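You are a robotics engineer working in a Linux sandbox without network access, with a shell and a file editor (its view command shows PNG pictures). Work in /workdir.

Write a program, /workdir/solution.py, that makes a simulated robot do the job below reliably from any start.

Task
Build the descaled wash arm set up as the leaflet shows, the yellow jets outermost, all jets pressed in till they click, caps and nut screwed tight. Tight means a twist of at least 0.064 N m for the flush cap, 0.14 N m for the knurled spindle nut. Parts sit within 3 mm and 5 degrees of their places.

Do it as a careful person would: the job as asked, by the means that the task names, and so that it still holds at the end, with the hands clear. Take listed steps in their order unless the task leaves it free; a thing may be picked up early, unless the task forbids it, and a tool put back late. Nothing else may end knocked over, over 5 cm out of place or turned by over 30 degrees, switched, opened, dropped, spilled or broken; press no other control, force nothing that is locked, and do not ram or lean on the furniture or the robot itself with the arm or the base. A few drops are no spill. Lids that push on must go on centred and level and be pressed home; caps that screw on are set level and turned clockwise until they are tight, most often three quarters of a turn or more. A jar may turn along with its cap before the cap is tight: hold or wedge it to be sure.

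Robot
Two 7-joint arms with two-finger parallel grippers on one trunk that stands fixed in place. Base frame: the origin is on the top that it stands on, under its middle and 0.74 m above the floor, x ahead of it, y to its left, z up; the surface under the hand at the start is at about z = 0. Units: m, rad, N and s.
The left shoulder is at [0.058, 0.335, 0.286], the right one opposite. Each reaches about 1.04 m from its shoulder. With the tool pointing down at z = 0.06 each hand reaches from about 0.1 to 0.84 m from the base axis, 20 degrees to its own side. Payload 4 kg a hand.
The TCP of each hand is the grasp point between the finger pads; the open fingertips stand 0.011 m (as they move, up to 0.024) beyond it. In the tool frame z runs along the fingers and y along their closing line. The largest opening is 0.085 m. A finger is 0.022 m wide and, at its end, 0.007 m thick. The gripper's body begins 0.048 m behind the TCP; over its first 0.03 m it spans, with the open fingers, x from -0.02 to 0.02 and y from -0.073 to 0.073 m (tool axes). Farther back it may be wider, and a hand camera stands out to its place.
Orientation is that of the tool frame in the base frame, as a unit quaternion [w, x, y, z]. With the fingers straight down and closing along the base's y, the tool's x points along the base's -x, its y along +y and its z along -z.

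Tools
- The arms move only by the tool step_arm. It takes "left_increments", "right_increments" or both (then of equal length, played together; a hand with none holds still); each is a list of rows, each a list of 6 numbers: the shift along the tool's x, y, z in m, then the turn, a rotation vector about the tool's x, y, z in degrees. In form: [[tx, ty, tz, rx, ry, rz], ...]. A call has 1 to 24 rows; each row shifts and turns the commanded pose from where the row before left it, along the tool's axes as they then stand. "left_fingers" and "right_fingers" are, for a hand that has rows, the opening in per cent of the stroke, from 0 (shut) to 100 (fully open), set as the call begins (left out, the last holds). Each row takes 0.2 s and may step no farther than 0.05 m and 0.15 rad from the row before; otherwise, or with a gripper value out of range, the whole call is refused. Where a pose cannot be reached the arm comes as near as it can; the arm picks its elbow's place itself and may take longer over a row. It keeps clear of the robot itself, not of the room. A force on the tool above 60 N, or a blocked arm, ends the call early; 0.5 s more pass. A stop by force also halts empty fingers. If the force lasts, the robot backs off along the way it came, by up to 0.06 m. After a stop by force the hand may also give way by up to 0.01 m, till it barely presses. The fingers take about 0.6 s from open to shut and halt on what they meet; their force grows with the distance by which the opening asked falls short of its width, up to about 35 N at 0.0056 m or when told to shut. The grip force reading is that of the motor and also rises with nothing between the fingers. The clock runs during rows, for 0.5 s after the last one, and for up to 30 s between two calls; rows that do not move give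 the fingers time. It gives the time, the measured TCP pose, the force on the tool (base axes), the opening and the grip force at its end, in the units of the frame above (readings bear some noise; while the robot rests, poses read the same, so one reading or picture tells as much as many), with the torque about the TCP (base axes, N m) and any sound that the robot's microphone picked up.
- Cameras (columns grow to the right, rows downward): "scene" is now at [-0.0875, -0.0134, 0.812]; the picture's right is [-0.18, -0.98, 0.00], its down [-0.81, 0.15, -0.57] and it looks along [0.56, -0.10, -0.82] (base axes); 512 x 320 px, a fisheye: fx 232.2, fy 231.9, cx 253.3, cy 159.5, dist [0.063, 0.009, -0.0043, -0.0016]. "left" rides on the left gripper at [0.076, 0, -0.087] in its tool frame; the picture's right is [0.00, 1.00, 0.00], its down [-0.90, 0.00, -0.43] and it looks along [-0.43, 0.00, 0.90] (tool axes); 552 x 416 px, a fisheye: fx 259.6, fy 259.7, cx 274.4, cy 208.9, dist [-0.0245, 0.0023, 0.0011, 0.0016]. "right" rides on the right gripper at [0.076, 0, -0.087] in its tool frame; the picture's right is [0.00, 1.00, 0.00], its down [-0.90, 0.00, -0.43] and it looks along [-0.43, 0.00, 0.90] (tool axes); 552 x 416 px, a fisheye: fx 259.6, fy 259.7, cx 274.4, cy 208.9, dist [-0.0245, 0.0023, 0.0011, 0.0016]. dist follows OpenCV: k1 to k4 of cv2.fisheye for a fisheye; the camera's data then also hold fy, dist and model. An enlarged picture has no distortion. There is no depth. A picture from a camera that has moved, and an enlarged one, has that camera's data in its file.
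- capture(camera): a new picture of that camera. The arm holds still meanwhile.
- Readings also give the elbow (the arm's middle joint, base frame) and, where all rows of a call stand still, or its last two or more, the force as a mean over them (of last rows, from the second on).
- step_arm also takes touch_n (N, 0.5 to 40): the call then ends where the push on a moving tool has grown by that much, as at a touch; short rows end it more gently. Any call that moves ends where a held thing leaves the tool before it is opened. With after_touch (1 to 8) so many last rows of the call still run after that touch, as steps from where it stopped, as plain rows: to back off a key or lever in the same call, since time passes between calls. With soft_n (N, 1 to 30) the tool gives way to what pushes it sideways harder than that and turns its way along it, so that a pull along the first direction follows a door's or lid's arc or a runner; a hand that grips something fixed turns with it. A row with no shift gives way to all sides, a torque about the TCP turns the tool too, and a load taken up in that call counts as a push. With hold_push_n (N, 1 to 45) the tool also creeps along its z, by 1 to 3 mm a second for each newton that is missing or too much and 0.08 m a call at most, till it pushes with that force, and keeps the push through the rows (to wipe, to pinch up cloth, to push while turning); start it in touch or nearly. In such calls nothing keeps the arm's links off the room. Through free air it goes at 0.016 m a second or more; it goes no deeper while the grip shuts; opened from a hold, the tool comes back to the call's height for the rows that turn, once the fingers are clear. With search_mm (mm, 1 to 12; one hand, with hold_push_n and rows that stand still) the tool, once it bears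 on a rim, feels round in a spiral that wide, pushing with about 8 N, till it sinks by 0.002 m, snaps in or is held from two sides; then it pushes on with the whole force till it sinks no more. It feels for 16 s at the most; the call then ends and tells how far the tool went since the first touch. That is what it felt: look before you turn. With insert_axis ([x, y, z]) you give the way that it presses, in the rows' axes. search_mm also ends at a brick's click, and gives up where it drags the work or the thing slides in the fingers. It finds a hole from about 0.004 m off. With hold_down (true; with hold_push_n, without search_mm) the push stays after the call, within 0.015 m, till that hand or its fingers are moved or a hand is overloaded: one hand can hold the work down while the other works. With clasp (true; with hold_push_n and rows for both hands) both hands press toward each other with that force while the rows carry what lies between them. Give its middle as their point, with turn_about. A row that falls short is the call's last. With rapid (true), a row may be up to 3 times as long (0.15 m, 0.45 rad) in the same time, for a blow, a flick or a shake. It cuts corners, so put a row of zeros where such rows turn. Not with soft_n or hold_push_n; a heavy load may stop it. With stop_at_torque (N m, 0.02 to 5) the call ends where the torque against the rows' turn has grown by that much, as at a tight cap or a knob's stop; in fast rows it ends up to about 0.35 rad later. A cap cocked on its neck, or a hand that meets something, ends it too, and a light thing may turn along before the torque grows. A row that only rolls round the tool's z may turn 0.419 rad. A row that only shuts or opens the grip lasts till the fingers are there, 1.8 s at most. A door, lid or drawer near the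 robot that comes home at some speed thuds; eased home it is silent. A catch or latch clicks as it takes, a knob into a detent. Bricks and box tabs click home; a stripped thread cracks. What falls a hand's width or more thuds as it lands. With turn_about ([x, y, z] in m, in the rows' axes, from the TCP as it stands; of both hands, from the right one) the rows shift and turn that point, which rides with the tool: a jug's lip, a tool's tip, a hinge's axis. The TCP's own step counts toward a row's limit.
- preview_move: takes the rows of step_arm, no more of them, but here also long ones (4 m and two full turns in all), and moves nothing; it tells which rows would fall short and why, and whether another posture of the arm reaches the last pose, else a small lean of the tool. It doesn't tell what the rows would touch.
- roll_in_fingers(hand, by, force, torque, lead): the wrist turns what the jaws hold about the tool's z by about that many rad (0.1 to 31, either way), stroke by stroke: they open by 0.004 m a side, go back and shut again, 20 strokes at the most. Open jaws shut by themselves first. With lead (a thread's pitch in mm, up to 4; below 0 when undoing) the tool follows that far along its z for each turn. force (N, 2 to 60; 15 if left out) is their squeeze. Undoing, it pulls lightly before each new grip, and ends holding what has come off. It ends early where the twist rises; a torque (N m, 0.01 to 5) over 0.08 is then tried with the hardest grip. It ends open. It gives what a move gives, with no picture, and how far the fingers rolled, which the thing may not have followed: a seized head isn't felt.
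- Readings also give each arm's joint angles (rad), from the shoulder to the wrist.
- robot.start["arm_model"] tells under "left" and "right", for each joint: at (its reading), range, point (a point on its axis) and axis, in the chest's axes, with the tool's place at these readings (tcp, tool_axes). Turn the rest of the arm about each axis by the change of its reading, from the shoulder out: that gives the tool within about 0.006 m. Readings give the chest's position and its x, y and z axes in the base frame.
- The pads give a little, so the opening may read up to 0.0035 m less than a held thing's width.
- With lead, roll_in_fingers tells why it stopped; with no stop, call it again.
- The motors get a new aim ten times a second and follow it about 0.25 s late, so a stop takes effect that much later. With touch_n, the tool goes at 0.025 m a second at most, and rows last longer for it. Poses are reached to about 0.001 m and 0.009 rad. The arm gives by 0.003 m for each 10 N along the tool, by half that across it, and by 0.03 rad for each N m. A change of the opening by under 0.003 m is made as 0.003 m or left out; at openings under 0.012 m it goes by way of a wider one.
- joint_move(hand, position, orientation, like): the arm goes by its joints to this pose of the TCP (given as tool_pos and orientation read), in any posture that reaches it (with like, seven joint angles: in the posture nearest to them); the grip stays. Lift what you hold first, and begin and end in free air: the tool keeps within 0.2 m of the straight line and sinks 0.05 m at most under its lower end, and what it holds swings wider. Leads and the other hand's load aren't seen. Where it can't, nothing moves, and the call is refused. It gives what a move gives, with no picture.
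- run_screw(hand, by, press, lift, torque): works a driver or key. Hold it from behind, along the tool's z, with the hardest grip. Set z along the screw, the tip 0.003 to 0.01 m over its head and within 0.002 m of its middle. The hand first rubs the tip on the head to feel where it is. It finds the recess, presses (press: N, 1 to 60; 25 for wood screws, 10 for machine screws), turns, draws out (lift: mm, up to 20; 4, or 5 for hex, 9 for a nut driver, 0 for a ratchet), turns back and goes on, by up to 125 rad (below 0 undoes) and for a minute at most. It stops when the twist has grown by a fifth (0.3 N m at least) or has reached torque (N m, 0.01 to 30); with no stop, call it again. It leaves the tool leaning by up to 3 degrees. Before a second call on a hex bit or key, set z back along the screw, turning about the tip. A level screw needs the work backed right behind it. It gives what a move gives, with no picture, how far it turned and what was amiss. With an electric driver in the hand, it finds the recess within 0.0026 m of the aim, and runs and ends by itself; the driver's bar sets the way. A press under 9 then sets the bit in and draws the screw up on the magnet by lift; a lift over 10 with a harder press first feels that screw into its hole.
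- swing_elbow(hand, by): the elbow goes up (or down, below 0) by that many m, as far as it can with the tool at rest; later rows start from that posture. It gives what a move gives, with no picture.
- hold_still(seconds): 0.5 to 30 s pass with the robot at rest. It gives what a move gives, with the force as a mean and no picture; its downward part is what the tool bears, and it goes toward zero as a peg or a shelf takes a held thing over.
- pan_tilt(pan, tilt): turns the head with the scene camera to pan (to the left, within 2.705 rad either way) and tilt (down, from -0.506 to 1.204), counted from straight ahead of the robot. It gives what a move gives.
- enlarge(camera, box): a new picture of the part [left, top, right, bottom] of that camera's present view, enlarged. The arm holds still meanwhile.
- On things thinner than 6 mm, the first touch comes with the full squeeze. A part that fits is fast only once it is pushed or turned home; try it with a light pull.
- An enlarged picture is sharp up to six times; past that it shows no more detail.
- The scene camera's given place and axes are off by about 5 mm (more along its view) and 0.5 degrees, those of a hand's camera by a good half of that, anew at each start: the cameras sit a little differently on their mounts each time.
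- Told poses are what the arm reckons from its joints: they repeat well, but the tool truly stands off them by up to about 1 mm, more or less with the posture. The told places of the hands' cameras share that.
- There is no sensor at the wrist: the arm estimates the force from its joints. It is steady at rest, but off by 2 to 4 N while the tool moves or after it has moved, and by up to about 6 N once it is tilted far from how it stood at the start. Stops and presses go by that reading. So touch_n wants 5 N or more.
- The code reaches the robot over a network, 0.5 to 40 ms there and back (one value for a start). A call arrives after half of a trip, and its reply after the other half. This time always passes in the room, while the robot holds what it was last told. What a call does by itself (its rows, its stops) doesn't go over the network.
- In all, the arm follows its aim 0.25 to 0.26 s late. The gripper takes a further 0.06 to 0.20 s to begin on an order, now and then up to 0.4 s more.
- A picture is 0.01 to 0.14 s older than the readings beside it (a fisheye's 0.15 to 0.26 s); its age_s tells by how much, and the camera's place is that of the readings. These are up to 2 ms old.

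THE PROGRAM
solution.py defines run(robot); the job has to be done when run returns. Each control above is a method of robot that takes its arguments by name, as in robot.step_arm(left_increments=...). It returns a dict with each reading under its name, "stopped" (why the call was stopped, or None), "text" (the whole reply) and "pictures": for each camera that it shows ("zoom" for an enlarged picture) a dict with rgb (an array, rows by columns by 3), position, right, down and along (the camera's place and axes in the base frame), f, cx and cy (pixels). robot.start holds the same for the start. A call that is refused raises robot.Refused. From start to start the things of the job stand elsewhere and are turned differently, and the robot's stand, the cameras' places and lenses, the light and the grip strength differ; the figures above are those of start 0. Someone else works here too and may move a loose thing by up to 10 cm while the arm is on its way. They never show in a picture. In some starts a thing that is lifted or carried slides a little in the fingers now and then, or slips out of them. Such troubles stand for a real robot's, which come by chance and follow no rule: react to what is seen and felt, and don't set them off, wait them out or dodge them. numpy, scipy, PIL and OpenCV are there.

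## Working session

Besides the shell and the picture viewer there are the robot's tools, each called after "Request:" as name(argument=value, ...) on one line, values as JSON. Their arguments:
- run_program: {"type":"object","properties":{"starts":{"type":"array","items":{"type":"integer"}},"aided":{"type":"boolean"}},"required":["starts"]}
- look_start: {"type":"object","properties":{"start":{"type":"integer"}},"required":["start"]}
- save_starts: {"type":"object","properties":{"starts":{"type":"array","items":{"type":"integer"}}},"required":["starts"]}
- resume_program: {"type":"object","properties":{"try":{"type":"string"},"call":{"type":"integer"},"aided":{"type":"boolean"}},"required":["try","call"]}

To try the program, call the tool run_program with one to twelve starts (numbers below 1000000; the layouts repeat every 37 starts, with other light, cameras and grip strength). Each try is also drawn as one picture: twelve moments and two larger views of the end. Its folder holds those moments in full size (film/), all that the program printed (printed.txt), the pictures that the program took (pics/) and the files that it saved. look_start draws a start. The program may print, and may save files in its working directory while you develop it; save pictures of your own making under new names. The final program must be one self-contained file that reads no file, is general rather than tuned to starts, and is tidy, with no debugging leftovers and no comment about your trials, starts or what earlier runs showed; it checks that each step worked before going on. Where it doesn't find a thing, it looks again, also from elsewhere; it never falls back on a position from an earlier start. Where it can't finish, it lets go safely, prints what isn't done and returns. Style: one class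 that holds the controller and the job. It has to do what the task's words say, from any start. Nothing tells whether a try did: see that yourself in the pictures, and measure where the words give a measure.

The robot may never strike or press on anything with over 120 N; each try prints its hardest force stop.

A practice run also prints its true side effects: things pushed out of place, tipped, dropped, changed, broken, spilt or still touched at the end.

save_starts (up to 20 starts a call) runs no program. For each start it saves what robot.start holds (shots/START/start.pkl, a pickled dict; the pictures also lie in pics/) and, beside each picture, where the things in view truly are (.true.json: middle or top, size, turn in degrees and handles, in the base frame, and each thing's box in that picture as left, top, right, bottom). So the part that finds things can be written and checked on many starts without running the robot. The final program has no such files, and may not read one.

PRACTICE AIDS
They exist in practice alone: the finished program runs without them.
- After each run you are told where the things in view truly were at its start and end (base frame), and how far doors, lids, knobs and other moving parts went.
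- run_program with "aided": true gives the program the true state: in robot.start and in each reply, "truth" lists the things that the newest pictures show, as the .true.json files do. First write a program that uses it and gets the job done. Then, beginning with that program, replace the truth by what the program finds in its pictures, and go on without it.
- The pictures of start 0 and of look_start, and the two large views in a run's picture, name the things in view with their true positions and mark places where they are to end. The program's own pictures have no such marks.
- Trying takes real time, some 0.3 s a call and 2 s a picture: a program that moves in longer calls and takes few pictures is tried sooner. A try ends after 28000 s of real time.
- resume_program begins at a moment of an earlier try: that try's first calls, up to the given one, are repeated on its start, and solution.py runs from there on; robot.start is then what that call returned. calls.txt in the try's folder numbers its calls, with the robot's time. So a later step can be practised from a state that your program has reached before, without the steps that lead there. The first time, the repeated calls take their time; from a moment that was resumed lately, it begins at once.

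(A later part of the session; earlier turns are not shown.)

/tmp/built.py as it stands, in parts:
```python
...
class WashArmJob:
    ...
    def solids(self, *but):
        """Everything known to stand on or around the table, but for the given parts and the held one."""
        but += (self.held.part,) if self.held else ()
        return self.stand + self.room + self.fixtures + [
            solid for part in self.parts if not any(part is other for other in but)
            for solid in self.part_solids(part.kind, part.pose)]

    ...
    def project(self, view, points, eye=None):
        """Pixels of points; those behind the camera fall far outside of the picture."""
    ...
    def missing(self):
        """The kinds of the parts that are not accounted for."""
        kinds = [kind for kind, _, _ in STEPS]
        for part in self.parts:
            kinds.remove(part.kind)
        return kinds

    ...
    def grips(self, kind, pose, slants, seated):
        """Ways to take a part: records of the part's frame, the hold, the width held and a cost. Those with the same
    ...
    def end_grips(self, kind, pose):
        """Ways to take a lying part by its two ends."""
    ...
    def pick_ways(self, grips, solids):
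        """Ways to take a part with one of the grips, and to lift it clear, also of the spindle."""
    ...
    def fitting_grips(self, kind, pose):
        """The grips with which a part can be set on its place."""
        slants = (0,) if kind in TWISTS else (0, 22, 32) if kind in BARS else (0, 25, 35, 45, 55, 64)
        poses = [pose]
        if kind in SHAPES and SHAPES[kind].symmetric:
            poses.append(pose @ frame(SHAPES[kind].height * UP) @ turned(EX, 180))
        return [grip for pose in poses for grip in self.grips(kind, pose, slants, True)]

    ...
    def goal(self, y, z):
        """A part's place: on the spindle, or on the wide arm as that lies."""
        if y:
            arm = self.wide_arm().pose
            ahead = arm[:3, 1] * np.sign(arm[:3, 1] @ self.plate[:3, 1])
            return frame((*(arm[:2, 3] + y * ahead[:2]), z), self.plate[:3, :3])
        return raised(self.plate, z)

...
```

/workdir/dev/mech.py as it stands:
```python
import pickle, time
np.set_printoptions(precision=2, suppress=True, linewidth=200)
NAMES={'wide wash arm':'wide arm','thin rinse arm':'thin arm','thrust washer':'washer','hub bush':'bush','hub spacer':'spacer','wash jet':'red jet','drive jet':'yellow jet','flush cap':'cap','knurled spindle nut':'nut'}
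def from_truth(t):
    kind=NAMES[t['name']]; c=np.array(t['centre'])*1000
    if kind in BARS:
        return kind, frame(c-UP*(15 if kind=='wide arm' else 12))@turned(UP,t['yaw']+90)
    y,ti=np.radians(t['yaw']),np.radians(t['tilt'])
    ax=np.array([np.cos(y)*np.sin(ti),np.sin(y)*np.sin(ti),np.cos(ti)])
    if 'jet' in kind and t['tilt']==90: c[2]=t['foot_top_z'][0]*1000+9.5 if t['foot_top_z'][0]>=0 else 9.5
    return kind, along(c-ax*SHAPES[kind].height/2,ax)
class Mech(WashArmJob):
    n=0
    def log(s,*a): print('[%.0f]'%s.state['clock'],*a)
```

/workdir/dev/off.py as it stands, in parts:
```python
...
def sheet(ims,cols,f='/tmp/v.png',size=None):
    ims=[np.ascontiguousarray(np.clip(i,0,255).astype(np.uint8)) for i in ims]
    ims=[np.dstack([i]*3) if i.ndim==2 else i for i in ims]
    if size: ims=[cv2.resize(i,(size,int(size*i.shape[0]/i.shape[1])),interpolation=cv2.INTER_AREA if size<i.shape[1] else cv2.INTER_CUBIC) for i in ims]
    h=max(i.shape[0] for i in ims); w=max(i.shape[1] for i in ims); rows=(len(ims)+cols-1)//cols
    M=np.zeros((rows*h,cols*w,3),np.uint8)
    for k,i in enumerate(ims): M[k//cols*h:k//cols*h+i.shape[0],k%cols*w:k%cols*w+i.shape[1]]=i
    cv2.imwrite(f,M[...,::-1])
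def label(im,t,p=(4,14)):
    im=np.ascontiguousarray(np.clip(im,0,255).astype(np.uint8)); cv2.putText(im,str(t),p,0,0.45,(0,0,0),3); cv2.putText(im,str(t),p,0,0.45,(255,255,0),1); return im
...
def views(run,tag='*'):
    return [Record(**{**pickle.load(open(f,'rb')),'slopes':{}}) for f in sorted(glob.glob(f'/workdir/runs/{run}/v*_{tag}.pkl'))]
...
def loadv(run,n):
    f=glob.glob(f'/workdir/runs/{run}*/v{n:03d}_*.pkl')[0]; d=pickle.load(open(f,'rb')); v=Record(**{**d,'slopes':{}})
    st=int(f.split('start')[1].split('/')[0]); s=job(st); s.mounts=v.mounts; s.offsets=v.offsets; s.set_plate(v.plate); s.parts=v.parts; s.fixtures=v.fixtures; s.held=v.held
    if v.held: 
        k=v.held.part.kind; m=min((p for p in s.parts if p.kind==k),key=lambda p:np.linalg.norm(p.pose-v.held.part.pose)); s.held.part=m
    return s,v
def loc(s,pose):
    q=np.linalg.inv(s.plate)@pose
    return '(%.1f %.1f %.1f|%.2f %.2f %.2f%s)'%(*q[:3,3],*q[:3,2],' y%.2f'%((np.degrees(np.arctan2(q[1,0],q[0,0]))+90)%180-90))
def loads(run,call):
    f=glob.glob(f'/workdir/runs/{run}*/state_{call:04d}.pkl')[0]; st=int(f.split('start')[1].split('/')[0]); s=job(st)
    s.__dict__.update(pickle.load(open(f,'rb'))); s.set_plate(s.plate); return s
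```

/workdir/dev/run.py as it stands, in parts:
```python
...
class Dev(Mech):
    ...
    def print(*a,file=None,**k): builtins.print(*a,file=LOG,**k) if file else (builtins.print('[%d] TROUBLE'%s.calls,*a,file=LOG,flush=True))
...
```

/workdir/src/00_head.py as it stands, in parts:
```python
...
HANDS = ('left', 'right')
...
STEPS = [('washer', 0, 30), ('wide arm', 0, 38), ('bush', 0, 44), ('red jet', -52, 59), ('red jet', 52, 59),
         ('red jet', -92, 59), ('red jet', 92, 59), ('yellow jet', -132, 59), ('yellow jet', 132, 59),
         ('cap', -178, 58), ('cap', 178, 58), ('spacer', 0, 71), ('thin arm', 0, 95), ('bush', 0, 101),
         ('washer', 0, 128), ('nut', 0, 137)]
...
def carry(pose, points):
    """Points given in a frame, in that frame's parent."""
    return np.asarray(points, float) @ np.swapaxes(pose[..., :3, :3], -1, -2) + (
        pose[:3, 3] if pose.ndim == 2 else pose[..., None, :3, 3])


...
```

```bash
cd /workdir; for s in 1 2 3 4 5 6 7 8 9 10 11 12; do echo "== $s"; grep -E "TROUBLE|REFUSED|JOINT STOP|aside done False|DONE|left the|slid" runs/030_start$s/log.txt | cut -c1-150 | awk '{k=$0; sub(/^\[[0-9 ]*\] /,"",k); if(k!=p) print; p=k}' | head -12; done
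```

```text
== 1
[400 752] TEXT stopped in row 5 (left hand): the held thing left the tool; the commanded pose is now the measured one
[538 968] REFUSED joint_move it found no way there; nothing moved
[702] TROUBLE yellow jet: the yellow jet may have moved
[874 1568] REFUSED joint_move it found no way there; nothing moved
[1179 2325] DONE cpu 78
== 2
[394] TROUBLE bush: the bush is not where it was
[597 1054] REFUSED joint_move it found no way there; nothing moved
[598] TROUBLE red jet: the left arm finds no way
[599 1054] REFUSED joint_move it found no way there; nothing moved
[601] TROUBLE red jet: the left arm finds no way
[602 1054] REFUSED joint_move it found no way there; nothing moved
[604] TROUBLE red jet: the left arm finds no way
[605 1054] REFUSED joint_move it found no way there; nothing moved
[607] TROUBLE red jet: the left arm finds no way
[608 1054] REFUSED joint_move it found no way there; nothing moved
[610] TROUBLE red jet: the left arm finds no way
[611 1054] REFUSED joint_move it found no way there; nothing moved
== 3
[509] TROUBLE red jet: the red jet may have moved
[975 1755] JOINT STOP stopped (left hand): the held thing left the tool; the commanded pose is now the measured one
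[975 1755] TEXT stopped (left hand): the held thing left the tool; the commanded pose is now the measured one
[991] TROUBLE bush: the bush slipped out of the fingers
[1189 2286] DONE cpu 82
== 4
[1 0] REFUSED joint_move it found no way there; nothing moved
[374 666] TEXT stopped in row 5 (right hand): the held thing left the tool; the commanded pose is now the measured one
[540] TROUBLE red jet: the red jet is not where it was
[1058 1851] TEXT stopped in row 5 (left hand): the held thing left the tool; the commanded pose is now the measured one
[1185 2236] DONE cpu 85
== 5
[242 461] aside done False
[429 737] TEXT stopped in row 4 (left hand): the held thing left the tool; the commanded pose is now the measured one
[575 976] aside done False
[665] TROUBLE red jet: no red jet is found that a hand can take
[665 1104] aside done False
[665] TROUBLE red jet: no red jet is found that a hand can take
[665 1104] aside done False
[665] TROUBLE red jet: no red jet is found that a hand can take
[665 1104] aside done False
[665] TROUBLE red jet: no red jet is found that a hand can take
[665 1104] aside done False
[665] TROUBLE red jet: no red jet is found that a hand can take
== 6
[1 0] REFUSED joint_move it found no way there; nothing moved
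[336 669] JOINT STOP stopped (left hand): the held thing left the tool; the commanded pose is now the measured one
[336 669] TEXT stopped (left hand): the held thing left the tool; the commanded pose is now the measured one
[354] TROUBLE wide arm: the wide arm slipped out of the fingers
[475 863] TEXT stopped in row 5 (right hand): the held thing left the tool; the commanded pose is now the measured one
[705 1212] JOINT STOP stopped (left hand): the held thing left the tool; the commanded pose is now the measured one
[705 1212] TEXT stopped (left hand): the held thing left the tool; the commanded pose is now the measured one
[722] TROUBLE red jet: the red jet slipped out of the fingers
[722 1240] aside done False
[722] TROUBLE red jet: no red jet is found that a hand can take
[722 1240] aside done False
[722] TROUBLE red jet: no red jet is found that a hand can take
== 7
[296 581] aside done False
[649] TROUBLE red jet: the red jet is not where it was
[709 1260] aside done False
[709] TROUBLE red jet: no red jet is found that a hand can take
[709 1260] aside done False
[709] TROUBLE red jet: no red jet is found that a hand can take
[709 1260] aside done False
[709] TROUBLE red jet: no red jet is found that a hand can take
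[709 1260] aside done False
[709] TROUBLE red jet: no red jet is found that a hand can take
[709 1260] aside done False
[709] TROUBLE red jet: no red jet is found that a hand can take
== 8
[567] TROUBLE red jet: the red jet may have moved
[1251 2407] DONE cpu 88
== 9
[1 0] REFUSED joint_move it found no way there; nothing moved
[480 841] TEXT stopped in row 5 (left hand): the held thing left the tool; the commanded pose is now the measured one
[1173 2286] DONE cpu 84
== 10
[272 545] aside done False
[589] TROUBLE red jet: the red jet may have moved
[750 1255] aside done False
[750] TROUBLE yellow jet: no yellow jet is found that a hand can take
[750 1255] aside done False
[750] TROUBLE yellow jet: no yellow jet is found that a hand can take
[750 1255] aside done False
[750] TROUBLE yellow jet: no yellow jet is found that a hand can take
[750 1255] aside done False
[750] TROUBLE yellow jet: no yellow jet is found that a hand can take
[750 1255] aside done False
[750] TROUBLE yellow jet: no yellow jet is found that a hand can take
== 11
[28 62] REFUSED joint_move it found no way there; nothing moved
[232 463] aside done False
[414 734] TEXT stopped in row 3 (left hand): the held thing left the tool; the commanded pose is now the measured one
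[432 777] REFUSED joint_move it found no way there; nothing moved
[599 1018] aside done False
[599] TROUBLE red jet: no red jet is found that a hand can take
[599 1018] aside done False
[599] TROUBLE red jet: no red jet is found that a hand can take
[599 1018] aside done False
[599] TROUBLE red jet: no red jet is found that a hand can take
[599 1018] aside done False
[599] TROUBLE red jet: no red jet is found that a hand can take
== 12
[399] TROUBLE red jet: the fingers met something beside the red jet
    try: s.build(); s.log('DONE cpu %.0f'%(time.process_time()-s.t0)); builtins.print('DONE')
```

```bash
cd /workdir; cat > /tmp/a.py <<'EOF'
from off import *
import re
for st in (2,5,6,7,10,11,12):
    f=sorted(glob.glob(f'/workdir/runs/030_start{st}/state_*.pkl'))[-1]; call=int(f[-8:-4])
    s=loads(f'030_start{st}',call); print('==',st,call,s.plate[:2,3], s.missing())
    n=sum(p.placed for p in s.parts); kind,y,z=STEPS[n]; goal=s.goal(y,z)
    fit=s.pick_ways(s.fitting_grips(kind,goal),s.solids()); print('  fitters',{h:sorted({w.grip.style[0] for w in fit if w.hand==h}) for h in HANDS},y)
    for p in s.parts:
        if p.kind==kind and not p.placed:
            so=s.solids(p); g=s.grips(kind,p.pose,range(0,181,15),False)+s.end_grips(kind,p.pose)
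            pk=s.pick_ways(g,so); print('  ',loc(s,p.pose),len(g),{h:sorted({str(w.grip.style[:-1]) for w in pk if w.hand==h}) for h in HANDS})
EOF
./pp /tmp/a.py
```

```text
== 2 616 [259.85 -19.93] []
  fitters {'left': [0, 25], 'right': [0, 25, 35]} -92
   (-95.3 -73.1 9.4|-0.10 -1.00 0.00 y87.64) 46 {'left': ["('ends', -15)", "('ends', -30)", "('ends', 0)", "('ends', 15)", "('ends', 30)", '(105,)', '(120,)', '(75,)', '(90,)'], 'right': ["('ends', -15)", "('ends', -30)", '(105,)', '(120,)', '(135,)', '(150,)']}
   (142.7 -220.9 9.2|1.00 -0.06 0.01 y-1.88) 46 {'left': ["('ends', -15)", "('ends', -30)", "('ends', 0)"], 'right': ["('ends', -15)", "('ends', -30)", "('ends', 0)", "('ends', 15)", "('ends', 30)"]}
== 5 665 [ 260.35 -119.51] []
  fitters {'left': [0, 25], 'right': [0, 25, 35]} 92
   (-1.3 -115.3 19.8|0.77 -0.64 0.00 y-40.17) 46 {'left': [], 'right': []}
== 6 722 [259.62  80.16] []
  fitters {'left': [0, 25, 35], 'right': [0, 25]} 92
   (240.7 -127.9 9.8|0.68 -0.73 0.01 y-47.14) 46 {'left': [], 'right': []}
== 7 709 [ 260.35 -120.14] []
  fitters {'left': [0, 25, 35], 'right': [0, 25, 35]} 92
   (31.2 -217.3 26.6|0.01 0.01 -1.00 y5.08) 490 {'left': [], 'right': ['(135,)', '(150,)', '(165,)']}
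== 10 750 [260.61 279.94] []
  fitters {'left': [25, 35, 45], 'right': [25, 35, 45]} 132
   (-66.9 -7.4 9.9|0.75 0.66 0.00 y42.99) 46 {'left': [], 'right': []}
== 11 599 [ 260.03 -119.82] []
  fitters {'left': [0, 25], 'right': [0, 25]} 92
   (12.5 -168.9 19.8|0.91 -0.42 0.00 y-68.50) 46 {'left': [], 'right': []}
== 12 506 [260.19 479.5 ] []
  fitters {'left': [25, 35, 45, 55, 64], 'right': [25, 35, 45, 55, 64]} -52
   (243.1 -282.6 9.6|0.87 0.50 -0.00 y0.25) 46 {'left': ['(105,)', '(120,)', '(135,)', '(75,)', '(90,)'], 'right': ['(105,)', '(120,)', '(135,)', '(150,)', '(90,)']}
   (5.7 -268.4 9.4|0.75 0.66 0.01 y-4.86) 46 {'left': ["('ends', 15)", "('ends', 30)", '(135,)', '(60,)', '(75,)'], 'right': ["('ends', -15)", "('ends', 0)", "('ends', 15)", "('ends', 30)", '(105,)', '(120,)', '(135,)', '(75,)', '(90,)']}
   (76.9 -268.5 9.4|1.00 0.08 0.01 y-44.67) 46 {'left': ["('ends', -15)", "('ends', -30)"], 'right': ["('ends', -15)"]}
   (-99.3 -369.4 9.4|0.52 0.85 0.00 y1.07) 46 {'left': ["('ends', 15)", "('ends', 30)", '(105,)', '(120,)', '(30,)'], 'right': ["('ends', -15)", "('ends', -30)", "('ends', 0)", "('ends', 15)", "('ends', 30)", '(105,)', '(120,)', '(45,)', '(60,)', '(75,)', '(90,)']}
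```

```bash
cd /workdir; tail -32 runs/030_start12/log.txt | cut -c1-200; grep -n -B12 -m1 "no way" runs/030_start2/log.txt | cut -c1-200; cat > /tmp/a.py <<'EOF'
from off import *
ims=[]
for st,xy in ((5,(-1,-115)),(7,(31,-217)),(10,(-67,-7)),(11,(12,-169)),(6,(240,-128)),(12,(243,-283))):
    vs=views(f'030_start{st}','close'); s,_=loadv(f'030_start{st}',1)
    s.mounts=vs[0].mounts; P=carry(vs[0].plate,(*xy,12))
    best=[v for v in vs if np.linalg.norm(s.project(v,P)-276)<60]
    v=best[-1]; ims.append(label(v.rgb,f'{st} v{v.n}'))
sheet(ims,3,size=440)
EOF
./pp /tmp/a.py
```

```text
[472 844] measure red jet True sup 0.71 v[88, 89] (5.9 -268.5 9.6|0.75 0.66 0.01 y-84.73) TRUE (23.8 -269.1 9.5|-0.67 0.74 0.00 y-47.93)[-0.002, 0.021]
[472 844]    hover fit 0.71 [88, 89] [0.26 0.05 0.  ] gap 85.0
[472] TROUBLE red jet: the fingers met something beside the red jet
[472 844] === STEP red jet (0.1 -52.3 59.0|0.00 0.00 1.00 y0.00) cpu 69
[472 844] take red jet left (64, 0) open 35.0 cost 3.2 (5.9 -268.5 9.6|0.75 0.66 0.01 y-84.73)
[490 875] measure red jet True sup 0.69 v[91, 92] (5.6 -268.5 9.6|0.75 0.66 0.01 y41.42) TRUE (23.8 -269.1 9.5|-0.67 0.74 0.00 y-47.93)[-0.002, 0.021]
[490 875]    hover fit 0.69 [91, 92] [-0.18  0.01  0.44] gap 84.8
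[490] TROUBLE red jet: the fingers met something beside the red jet
[490 875] === STEP red jet (0.1 -52.3 59.0|0.00 0.00 1.00 y0.00) cpu 71
[490 875] take red jet left (64, 0) open 35.0 cost 3.2 (5.6 -268.5 9.6|0.75 0.66 0.01 y41.42)
[506 903] measure red jet True sup 0.69 v[94, 95] (5.7 -268.4 9.4|0.75 0.66 0.01 y-4.86) TRUE (23.8 -269.1 9.5|-0.67 0.74 0.00 y-47.93)[-0.002, 0.021]
[506 903]    hover fit 0.69 [94, 95] [ 0.2   0.04 -0.09] gap 85.0
[506] TROUBLE red jet: the fingers met something beside the red jet
[506 903] === STEP red jet (0.1 -52.3 59.0|0.00 0.00 1.00 y0.00) cpu 73
[506 903] take red jet left (64, 0) open 35.0 cost 3.2 (5.7 -268.4 9.4|0.75 0.66 0.01 y-4.86)
[522 931] measure red jet True sup 0.69 v[97, 98] (5.5 -268.6 9.3|0.75 0.66 0.01 y16.77) TRUE (23.8 -269.1 9.5|-0.67 0.74 0.00 y-47.93)[-0.002, 0.021]
[522 931]    hover fit 0.69 [97, 98] [-0.04 -0.21  0.2 ] gap 84.8
[522] TROUBLE red jet: the fingers met something beside the red jet
Traceback (most recent call last):
  File "solution.py", line 1885, in run
    try: s.build(); s.log('DONE cpu %.0f'%(time.process_time()-s.t0)); builtins.print('DONE')
         ~~~~~~~^^
  File "solution.py", line 1775, in build
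    self.do_step(number)
    ~~~~~~~~~~~~^^^^^^^^
  File "solution.py", line 1803, in do_step
    s.begun=s.calls; Mech.do_step(s,n)
                     ~~~~~~~~~~~~^^^^^
  File "solution.py", line 1769, in do_step
    raise Trouble(f'the {kind} could not be fitted')
<run_path>.Trouble: the red jet could not be fitted
[522 931] FAILED
101-[544 961]    hover fit 0.82 [87] [-0.1   0.18  0.04] gap 18.9
102-[551 973]    grip sup 0.86 v[88] 1 moved [ 0.33  0.68 -0.48] [ 0.04 -0.32  0.04] (34.3 54.1 94.1|-0.01 0.00 1.00 y0.10) TRUE (34.1 54.0 94.0|0.00 0.00 1.00 y0.05)[0.094, 0.12]
103-[554 976]    base 0.75 (0.1 0.9 38.0|0.00 0.00 1.00 y0.05) spin (0.0 52.9 59.0|0.00 0.00 1.00 y0.00)
104-[555 977]    lower to 73.0 left -1.0 (0.8 52.6 72.0|0.00 0.00 1.00 y0.14) F [3.5 0.  4.1] 
105-[559 982]    lower to 62.0 left 0.4 (0.1 53.0 62.4|0.00 0.00 1.00 y-0.37) F [ 2.9 -2.3  3. ] 
106-[560 983]    lower to 58.0 left 2.3 (0.3 53.0 60.3|0.01 0.00 1.00 y-0.37) F [ 2.8 -3.2  7.6] 
107-[579 1004] TEXT heard: snap
108-[582 1009] pressed True 94.5:4 94.6:3 91.7:2 90.7:3 88.3:2 86.4:1 85.3:1 85.1:5 85.0:10 84.9:12 84.0:14
109-[588 1022] measure red jet True sup 0.81 v[89, 90] (-0.2 52.7 59.7|0.00 -0.00 1.00 y0.00) TRUE (0.1 52.9 59.0|0.00 0.00 1.00 y0.05)[0.059, 0.085]
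110-[588 1022] === STEP red jet (-0.7 -90.3 59.0|0.00 0.00 1.00 y0.00) cpu 65
111-[588 1022] ASIDE red jet (-95.3 -73.1 9.4|-0.10 -1.00 0.00 y87.64)
112-[588 1022] take red jet left (90, 0) open 35.0 cost 0.2 (-95.3 -73.1 9.4|-0.10 -1.00 0.00 y87.64)
113:[597 1054] REFUSED joint_move it found no way there; nothing movedTraceback (most recent call last):
  File "/tmp/a.py", line 7, in <module>
    v=best[-1]; ims.append(label(v.rgb,f'{st} v{v.n}'))
      ~~~~^^^^
IndexError: list index out of range
```

View /tmp/v.png

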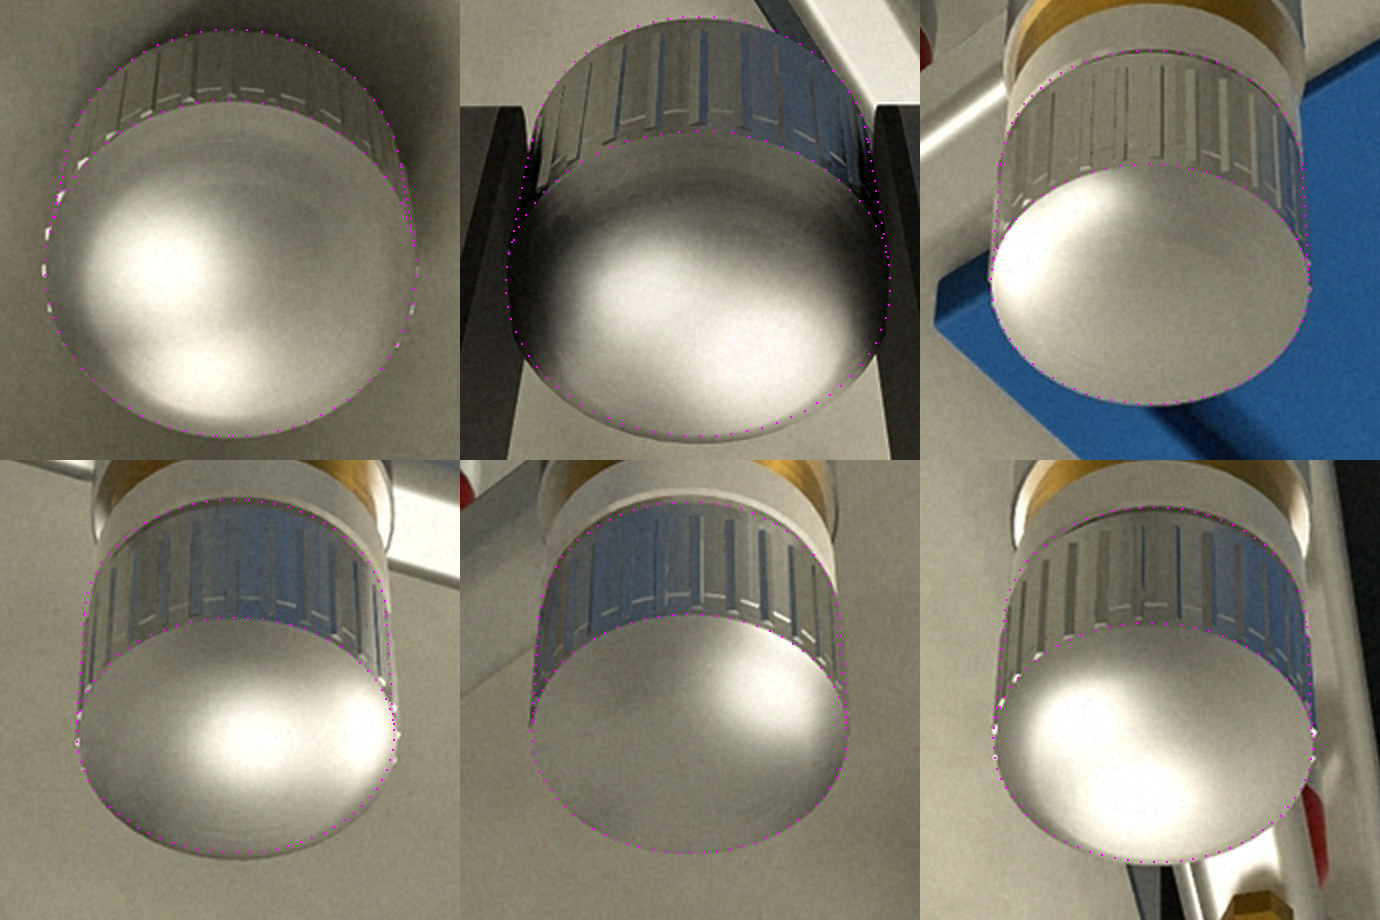

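```bash
cd /workdir; sed -n 385,400p runs/030_start12/calls.txt | cut -c1-260; sed -n 589,602p runs/030_start2/calls.txt | cut -c1-330; cat > /tmp/a.py <<'EOF'
from off import *
ims=[]
for st,xy in ((5,(-1,-115)),(7,(31,-217)),(10,(-67,-7)),(11,(12,-169)),(6,(240,-128)),(12,(5,-268))):
    vs=views(f'030_start{st}'); s,_=loadv(f'030_start{st}',1)
    s.mounts=vs[-1].mounts; P=carry(vs[-1].plate,(*xy,12))
    best=[v for v in vs if v.tag in('close','take') and np.linalg.norm(s.project(v,P)-276)<90]
    v=best[-1]; ims.append(label(v.rgb,f'{st} v{v.n}'))
sheet(ims,3,size=440)
EOF
./pp /tmp/a.py
```

```text
385 685.2 s enlarge
386 686.7 s step_arm
387 689.0 s step_arm
388 689.7 s step_arm
389 690.5 s step_arm
390 691.2 s step_arm
391 693.6 s step_arm
392 695.1 s step_arm
393 697.5 s joint_move
394 699.0 s step_arm
395 699.0 s enlarge
396 702.6 s joint_move
397 706.2 s joint_move
398 707.3 s step_arm
399 707.3 s enlarge
400 713.9 s joint_move
589 1028.7 s joint_move
590 1031.3 s joint_move
591 1033.2 s joint_move
592 1039.9 s joint_move
593 1042.8 s joint_move
594 1046.6 s joint_move
595 1050.1 s joint_move
596 1053.7 s joint_move
```

View /tmp/v.png

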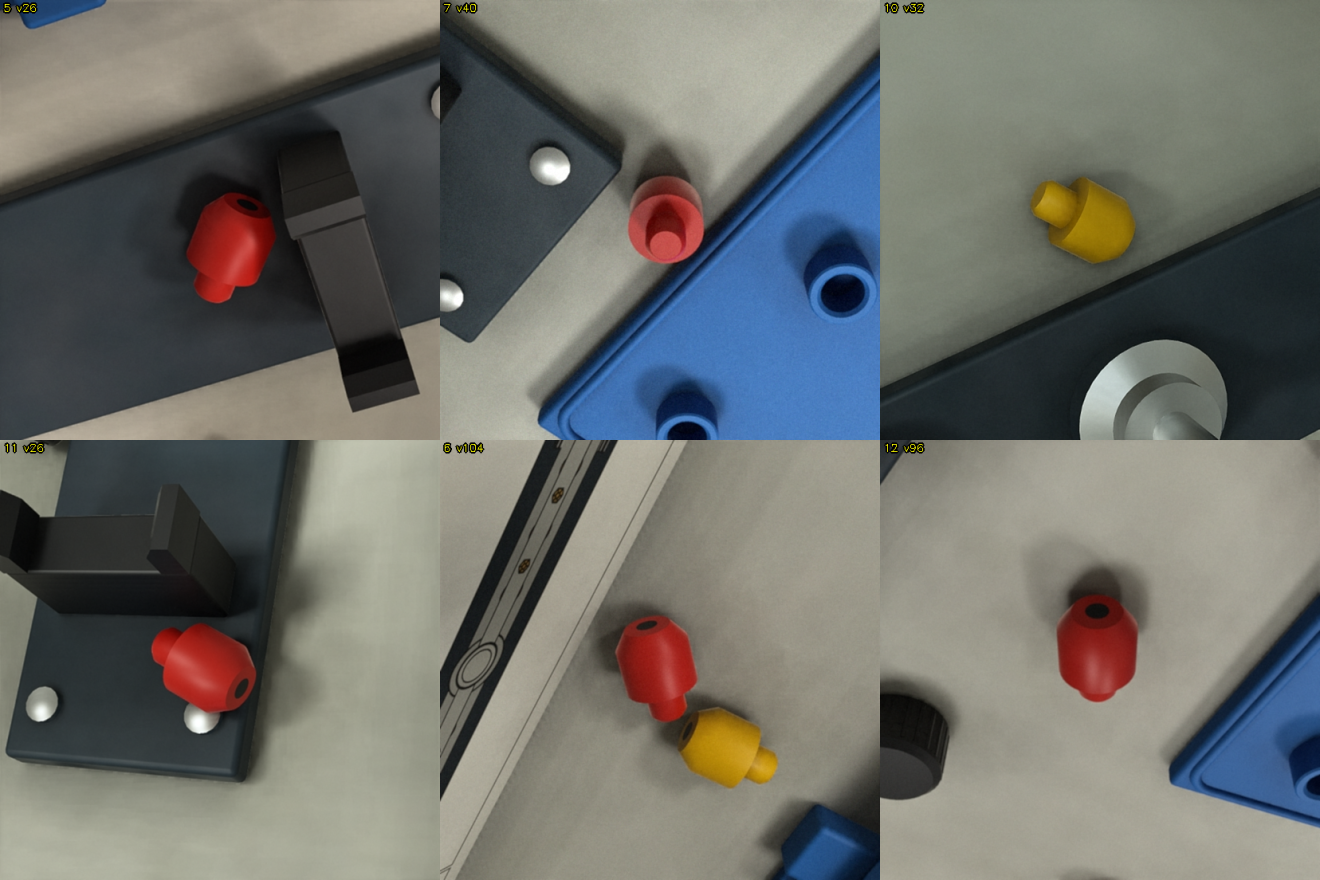

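```bash
cd /workdir; show(){ grep -B$3 -A$4 -m1 "$2" runs/030_start$1/log.txt | cut -c1-190; echo; }; show 2 "TROUBLE bush" 9 3; show 4 "TROUBLE red" 7 2; show 6 "TROUBLE wide" 7 8; show 3 "TROUBLE bush" 8 3; show 1 "TROUBLE" 4 3;  show 6 "TROUBLE red" 8 0; grep -h "hover fit" runs/030_start*/log.txt | awk '{print $5}' | sort -n | head -30 | tr '\n' ' '; echo;  grep -h "  grip sup" runs/030_start*/log.txt | awk '{print $5}' | sort -n | head -30 | tr '\n' ' '; echo;  grep -h "  base" runs/030_start*/log.txt | awk '{print $4}' | sort -n | head -30 | tr '\n' ' '; echo; grep -h "measure" runs/030_start*/log.txt | sed 's/.*measure \(.*\) sup \([0-9.]*\).*/\2 \1/' | sort -n | head -30 | tr '\n' ';'; grep -c "step_arm None stopped in row 4" runs/030_start*/log.txt | tr '\n' ' '
```

```text
[335 629]    lower to 37.0 left 2.2 (-0.6 1.2 39.3|-0.01 -0.00 1.00 y0.08) F [ 4.2 -0.7  2.4] 
[349 651] measure wide arm True sup 0.56 v[66, 67, 68] (-0.6 1.8 38.0|-0.01 -0.00 1.00 y0.09) TRUE (-0.9 1.9 38.0|0.00 0.00 1.00 y0.05)[0.038, 0.068]
[349 651] === STEP bush (0.0 0.0 44.0|0.00 0.00 1.00 y0.00) cpu 54
[349 651] take bush left (35, 0) open 45.9 cost 2.0 (91.5 360.3 8.0|0.00 -0.01 1.00 y80.51)
[371 692] measure bush False sup 0.00 v[70, 71] (91.5 360.3 8.0|0.00 -0.01 1.00 y80.51) TRUE (180.9 358.1 8.5|0.00 0.00 1.00 y0.05)[0.008, 0.035]
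[378 710] measure bush False sup 0.00 v[72, 73] (91.5 360.3 8.0|0.00 -0.01 1.00 y80.51) TRUE (180.9 358.1 8.5|0.00 0.00 1.00 y0.05)[0.008, 0.035]
[388 727] sweep 3
[394 737] spot bush 0.80 [77, 78] (181.5 357.0 7.9|-0.00 -0.00 1.00 y59.59) TRUE (180.9 358.1 8.5|0.00 0.00 1.00 y0.05)[0.008, 0.035]
[394 737]    hover fit 0.00 [72, 73] [-10.49  24.71   4.6 ] gap 85.0
[394] TROUBLE bush: the bush is not where it was
[394 737] === STEP bush (0.0 0.0 44.0|0.00 0.00 1.00 y0.00) cpu 61
[394 737] take bush right (35, 0) open 45.9 cost 2.1 (181.5 357.0 7.9|-0.00 -0.00 1.00 y59.59)
[418 793]    hover fit 0.84 [79] [-0.25  0.27  0.04] gap 30.0

[498 842] === STEP red jet (-1.0 -92.5 59.0|0.00 0.00 1.00 y0.00) cpu 61
[498 842] take red jet right (55, 0) open 35.0 cost 1.8 (8.2 -410.2 10.3|0.84 0.54 0.00 y71.16)
[516 874] measure red jet False sup 0.00 v[81, 82] (8.2 -410.2 10.3|0.84 0.54 0.00 y71.16) TRUE (-80.4 -461.2 9.5|0.44 0.90 0.00 y64.12)[-0.003, 0.023]
[522 886] measure red jet False sup 0.00 v[83, 84] (8.2 -410.2 10.3|0.84 0.54 0.00 y71.16) TRUE (-80.4 -461.2 9.5|0.44 0.90 0.00 y64.12)[-0.003, 0.023]
[531 897] sweep 3
[540 920] spot red jet 0.72 [88, 89] (-87.7 -444.1 10.0|0.90 -0.44 0.01 y-25.45) TRUE (-80.4 -461.2 9.5|0.44 0.90 0.00 y64.12)[-0.003, 0.023]
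[540 920]    hover fit 0.00 [83, 84] [ 4.75 -8.97  8.26] gap 85.0
[540] TROUBLE red jet: the red jet is not where it was
[540 920] === STEP red jet (-1.0 -92.5 59.0|0.00 0.00 1.00 y0.00) cpu 67
[540 920] take red jet right (45, 0) open 35.0 cost 1.7 (-87.7 -444.1 10.0|0.90 -0.44 0.01 y-25.45)

[321 641] aside done True
[321 641] take wide arm left (22, 0) open 52.0 cost 0.2 (90.5 -10.0 14.0|0.00 -0.00 1.00 y-0.32)
[335 667]    hover fit 0.62 [67] [-0.09 -0.07 -0.11] gap 36.1
[336 669] JOINT STOP stopped (left hand): the held thing left the tool; the commanded pose is now the measured one
[336 669] TEXT stopped (left hand): the held thing left the tool; the commanded pose is now the measured one
[345 678] sweep 3
[354 691] measure wide arm True sup 0.57 v[71, 72, 73] (93.3 -18.7 12.7|-0.02 -0.00 1.00 y-0.25) TRUE (93.4 -19.3 14.0|0.00 0.00 1.00 y-0.06)[0.014, 0.044]
[354] TROUBLE wide arm: the wide arm slipped out of the fingers
[354 691] === STEP wide arm (0.0 -0.0 38.0|0.00 0.00 1.00 y0.00) cpu 62
[354 691] take wide arm left (22, 0) open 52.0 cost 0.2 (93.3 -18.7 12.7|-0.02 -0.00 1.00 y-0.25)
[367 711]    hover fit 0.59 [74] [ 0.06 -0.52  0.27] gap 36.1
[373 717]    grip sup 0.55 v[75] 1 moved [ 0.26 -0.88 -0.72] [0.04 0.13 0.17] (-55.7 0.4 176.7|-0.00 -0.00 1.00 y-0.23) TRUE (-55.6 0.9 177.0|0.00 0.00 1.00 y-0.06)[0.176, 0.208]
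[376 720]    base 0.61 (-0.5 -0.3 -0.1|0.00 0.00 1.00 y0.08) spin (-0.5 -0.3 37.9|0.00 0.00 1.00 y0.08)
[377 721]    lower to 156.0 left -0.5 (-0.9 -0.5 155.5|-0.00 -0.00 1.00 y0.11) F [ 1.3  1.1 -1.6] 
[381 726]    lower to 145.0 left -0.5 (-0.9 0.4 144.6|0.01 0.00 1.00 y0.18) F [ 1.   1.3 -4.3] 
[382 726]    lower to 141.0 left 0.1 (-0.8 0.6 141.1|0.01 0.00 1.00 y0.18) F [ 1.7  0.8 -4.8] 

[962 1734] === STEP bush (0.0 0.0 101.0|0.00 0.00 1.00 y0.00) cpu 71
[962 1734] take bush left (0, 1) open 45.9 cost 1.4 (96.6 405.4 -0.0|-0.00 -0.00 1.00 y0.04)
[974 1753]    hover fit 0.78 [114] [ 0.15  0.14 -0.13] gap 29.7
[975 1755] JOINT STOP stopped (left hand): the held thing left the tool; the commanded pose is now the measured one
[975 1755] TEXT heard: thud
[975 1755] TEXT stopped (left hand): the held thing left the tool; the commanded pose is now the measured one
[984 1768] sweep 3
[991 1782] spot bush 0.82 [118, 119] (63.0 202.5 9.3|0.61 -0.74 0.26 y-50.49) TRUE (62.6 182.1 9.3|0.62 0.74 0.28 y50.04)[-0.011, 0.037]
[991] TROUBLE bush: the bush slipped out of the fingers
[991 1782] === STEP bush (0.0 0.0 101.0|0.00 0.00 1.00 y0.00) cpu 75
[991 1782] take bush left (45, 0) open 45.9 cost 1.9 (63.0 202.5 9.3|0.61 -0.74 0.26 y-50.49)
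[1003 1801]    hover fit 0.87 [120] [-0.19  0.04 -0.14] gap 30.0

[692 1208] === STEP yellow jet (-0.3 -132.2 59.0|0.00 0.00 1.00 y0.00) cpu 62
[692 1208] take yellow jet right (55, 0) open 35.0 cost 1.9 (159.0 -6.2 14.5|0.70 0.71 0.00 y5.64)
[702 1230] measure yellow jet True sup 0.74 v[92, 93] (156.3 -3.4 14.7|0.71 0.71 0.00 y-27.50) TRUE (174.6 -3.1 11.5|-0.71 0.71 0.00 y-45.01)[0.002, 0.027]
[702 1230]    hover fit 0.73 [92, 93] [-2.66  2.96  0.98] gap 85.0
[702] TROUBLE yellow jet: the yellow jet may have moved
[702 1230] === STEP yellow jet (-0.3 -132.2 59.0|0.00 0.00 1.00 y0.00) cpu 64
[702 1230] take yellow jet right (55, 0) open 35.0 cost 1.9 (156.3 -3.4 14.7|0.71 0.71 0.00 y-27.50)
[714 1250]    hover fit 0.78 [94] [ 0.13 -0.16  0.05] gap 18.9

[686 1173] aside done True
[686 1173] take red jet left (35, 1) open 35.0 cost 2.8 (233.6 -459.0 8.6|-1.00 0.00 -0.01 y18.89)
[703 1206]    hover fit 0.65 [99] [-1.18  1.66 -0.06] gap 18.9
[705 1212] JOINT STOP stopped (left hand): the held thing left the tool; the commanded pose is now the measured one
[705 1212] TEXT heard: thud
[705 1212] TEXT stopped (left hand): the held thing left the tool; the commanded pose is now the measured one
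[715 1227] sweep 3
[722 1240] spot red jet 0.71 [103, 104] (240.7 -127.9 9.8|0.68 -0.73 0.01 y-47.14) TRUE (259.8 -128.6 9.5|-0.73 -0.68 0.00 y42.94)[-0.004, 0.023]
[722] TROUBLE red jet: the red jet slipped out of the fingers

0.00 0.00 0.00 0.46 0.52 0.56 0.56 0.56 0.56 0.56 0.58 0.59 0.59 0.60 0.60 0.61 0.62 0.62 0.62 0.62 0.62 0.64 0.65 0.65 0.67 0.67 0.68 0.68 0.69 0.69 
0.44 0.48 0.49 0.51 0.54 0.55 0.56 0.56 0.57 0.58 0.58 0.60 0.60 0.60 0.61 0.61 0.62 0.64 0.65 0.66 0.68 0.69 0.69 0.69 0.70 0.70 0.71 0.71 0.71 0.72 
0.36 0.36 0.47 0.51 0.56 0.57 0.58 0.58 0.60 0.60 0.60 0.60 0.60 0.61 0.61 0.61 0.62 0.62 0.62 0.62 0.64 0.64 0.64 0.64 0.64 0.64 0.65 0.65 0.65 0.65 
0.00 bush False;0.00 bush False;0.00 red jet False;0.00 red jet False;0.00 red jet False;0.00 red jet False;[1058 1851] TEXT stopped in row 5 (left hand): the held thing left the tool; the commanded pose is now the measured one;[1075 1929] TEXT stopped in row 5 (left hand): the held thing left the tool; the commanded pose is now the measured one;[336 669] JOINT STOP stopped (left hand): the held thing left the tool; the commanded pose is now the measured one;[336 669] TEXT stopped (left hand): the held thing left the tool; the commanded pose is now the measured one;[374 666] TEXT stopped in row 5 (right hand): the held thing left the tool; the commanded pose is now the measured one;[400 752] TEXT stopped in row 5 (left hand): the held thing left the tool; the commanded pose is now the measured one;[414 734] TEXT stopped in row 3 (left hand): the held thing left the tool; the commanded pose is now the measured one;[429 737] TEXT stopped in row 4 (left hand): the held thing left the tool; the commanded pose is now the measured one;[475 863] TEXT stopped in row 5 (right hand): the held thing left the tool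; the commanded pose is now the measured one;[480 841] TEXT stopped in row 5 (left hand): the held thing left the tool; the commanded pose is now the measured one;[705 1212] JOINT STOP stopped (left hand): the held thing left the tool; the commanded pose is now the measured one;[705 1212] TEXT stopped (left hand): the held thing left the tool; the commanded pose is now the measured one;[975 1755] JOINT STOP stopped (left hand): the held thing left the tool; the commanded pose is now the measured one;[975 1755] TEXT stopped (left hand): the held thing left the tool; the commanded pose is now the measured one;0.49 thin arm True;0.50 thin arm True;0.50 thin arm True;0.51 thin arm True;0.51 thin arm True;0.51 thin arm True;0.52 thin arm True;0.52 thin arm True;0.52 wide arm True;0.53 thin arm True;runs/030_start1/log.txt:0 runs/030_start10/log.txt:0 runs/030_start11/log.txt:0 runs/030_start12/log.txt:0 runs/030_start2/log.txt:0 runs/030_start3/log.txt:0 runs/030_start4/log.txt:1 runs/030_start5/log.txt:0 runs/030_start6/log.txt:0 runs/030_start7/log.txt:0 runs/030_start8/log.txt:1 runs/030_start9/log.txt:0 
```

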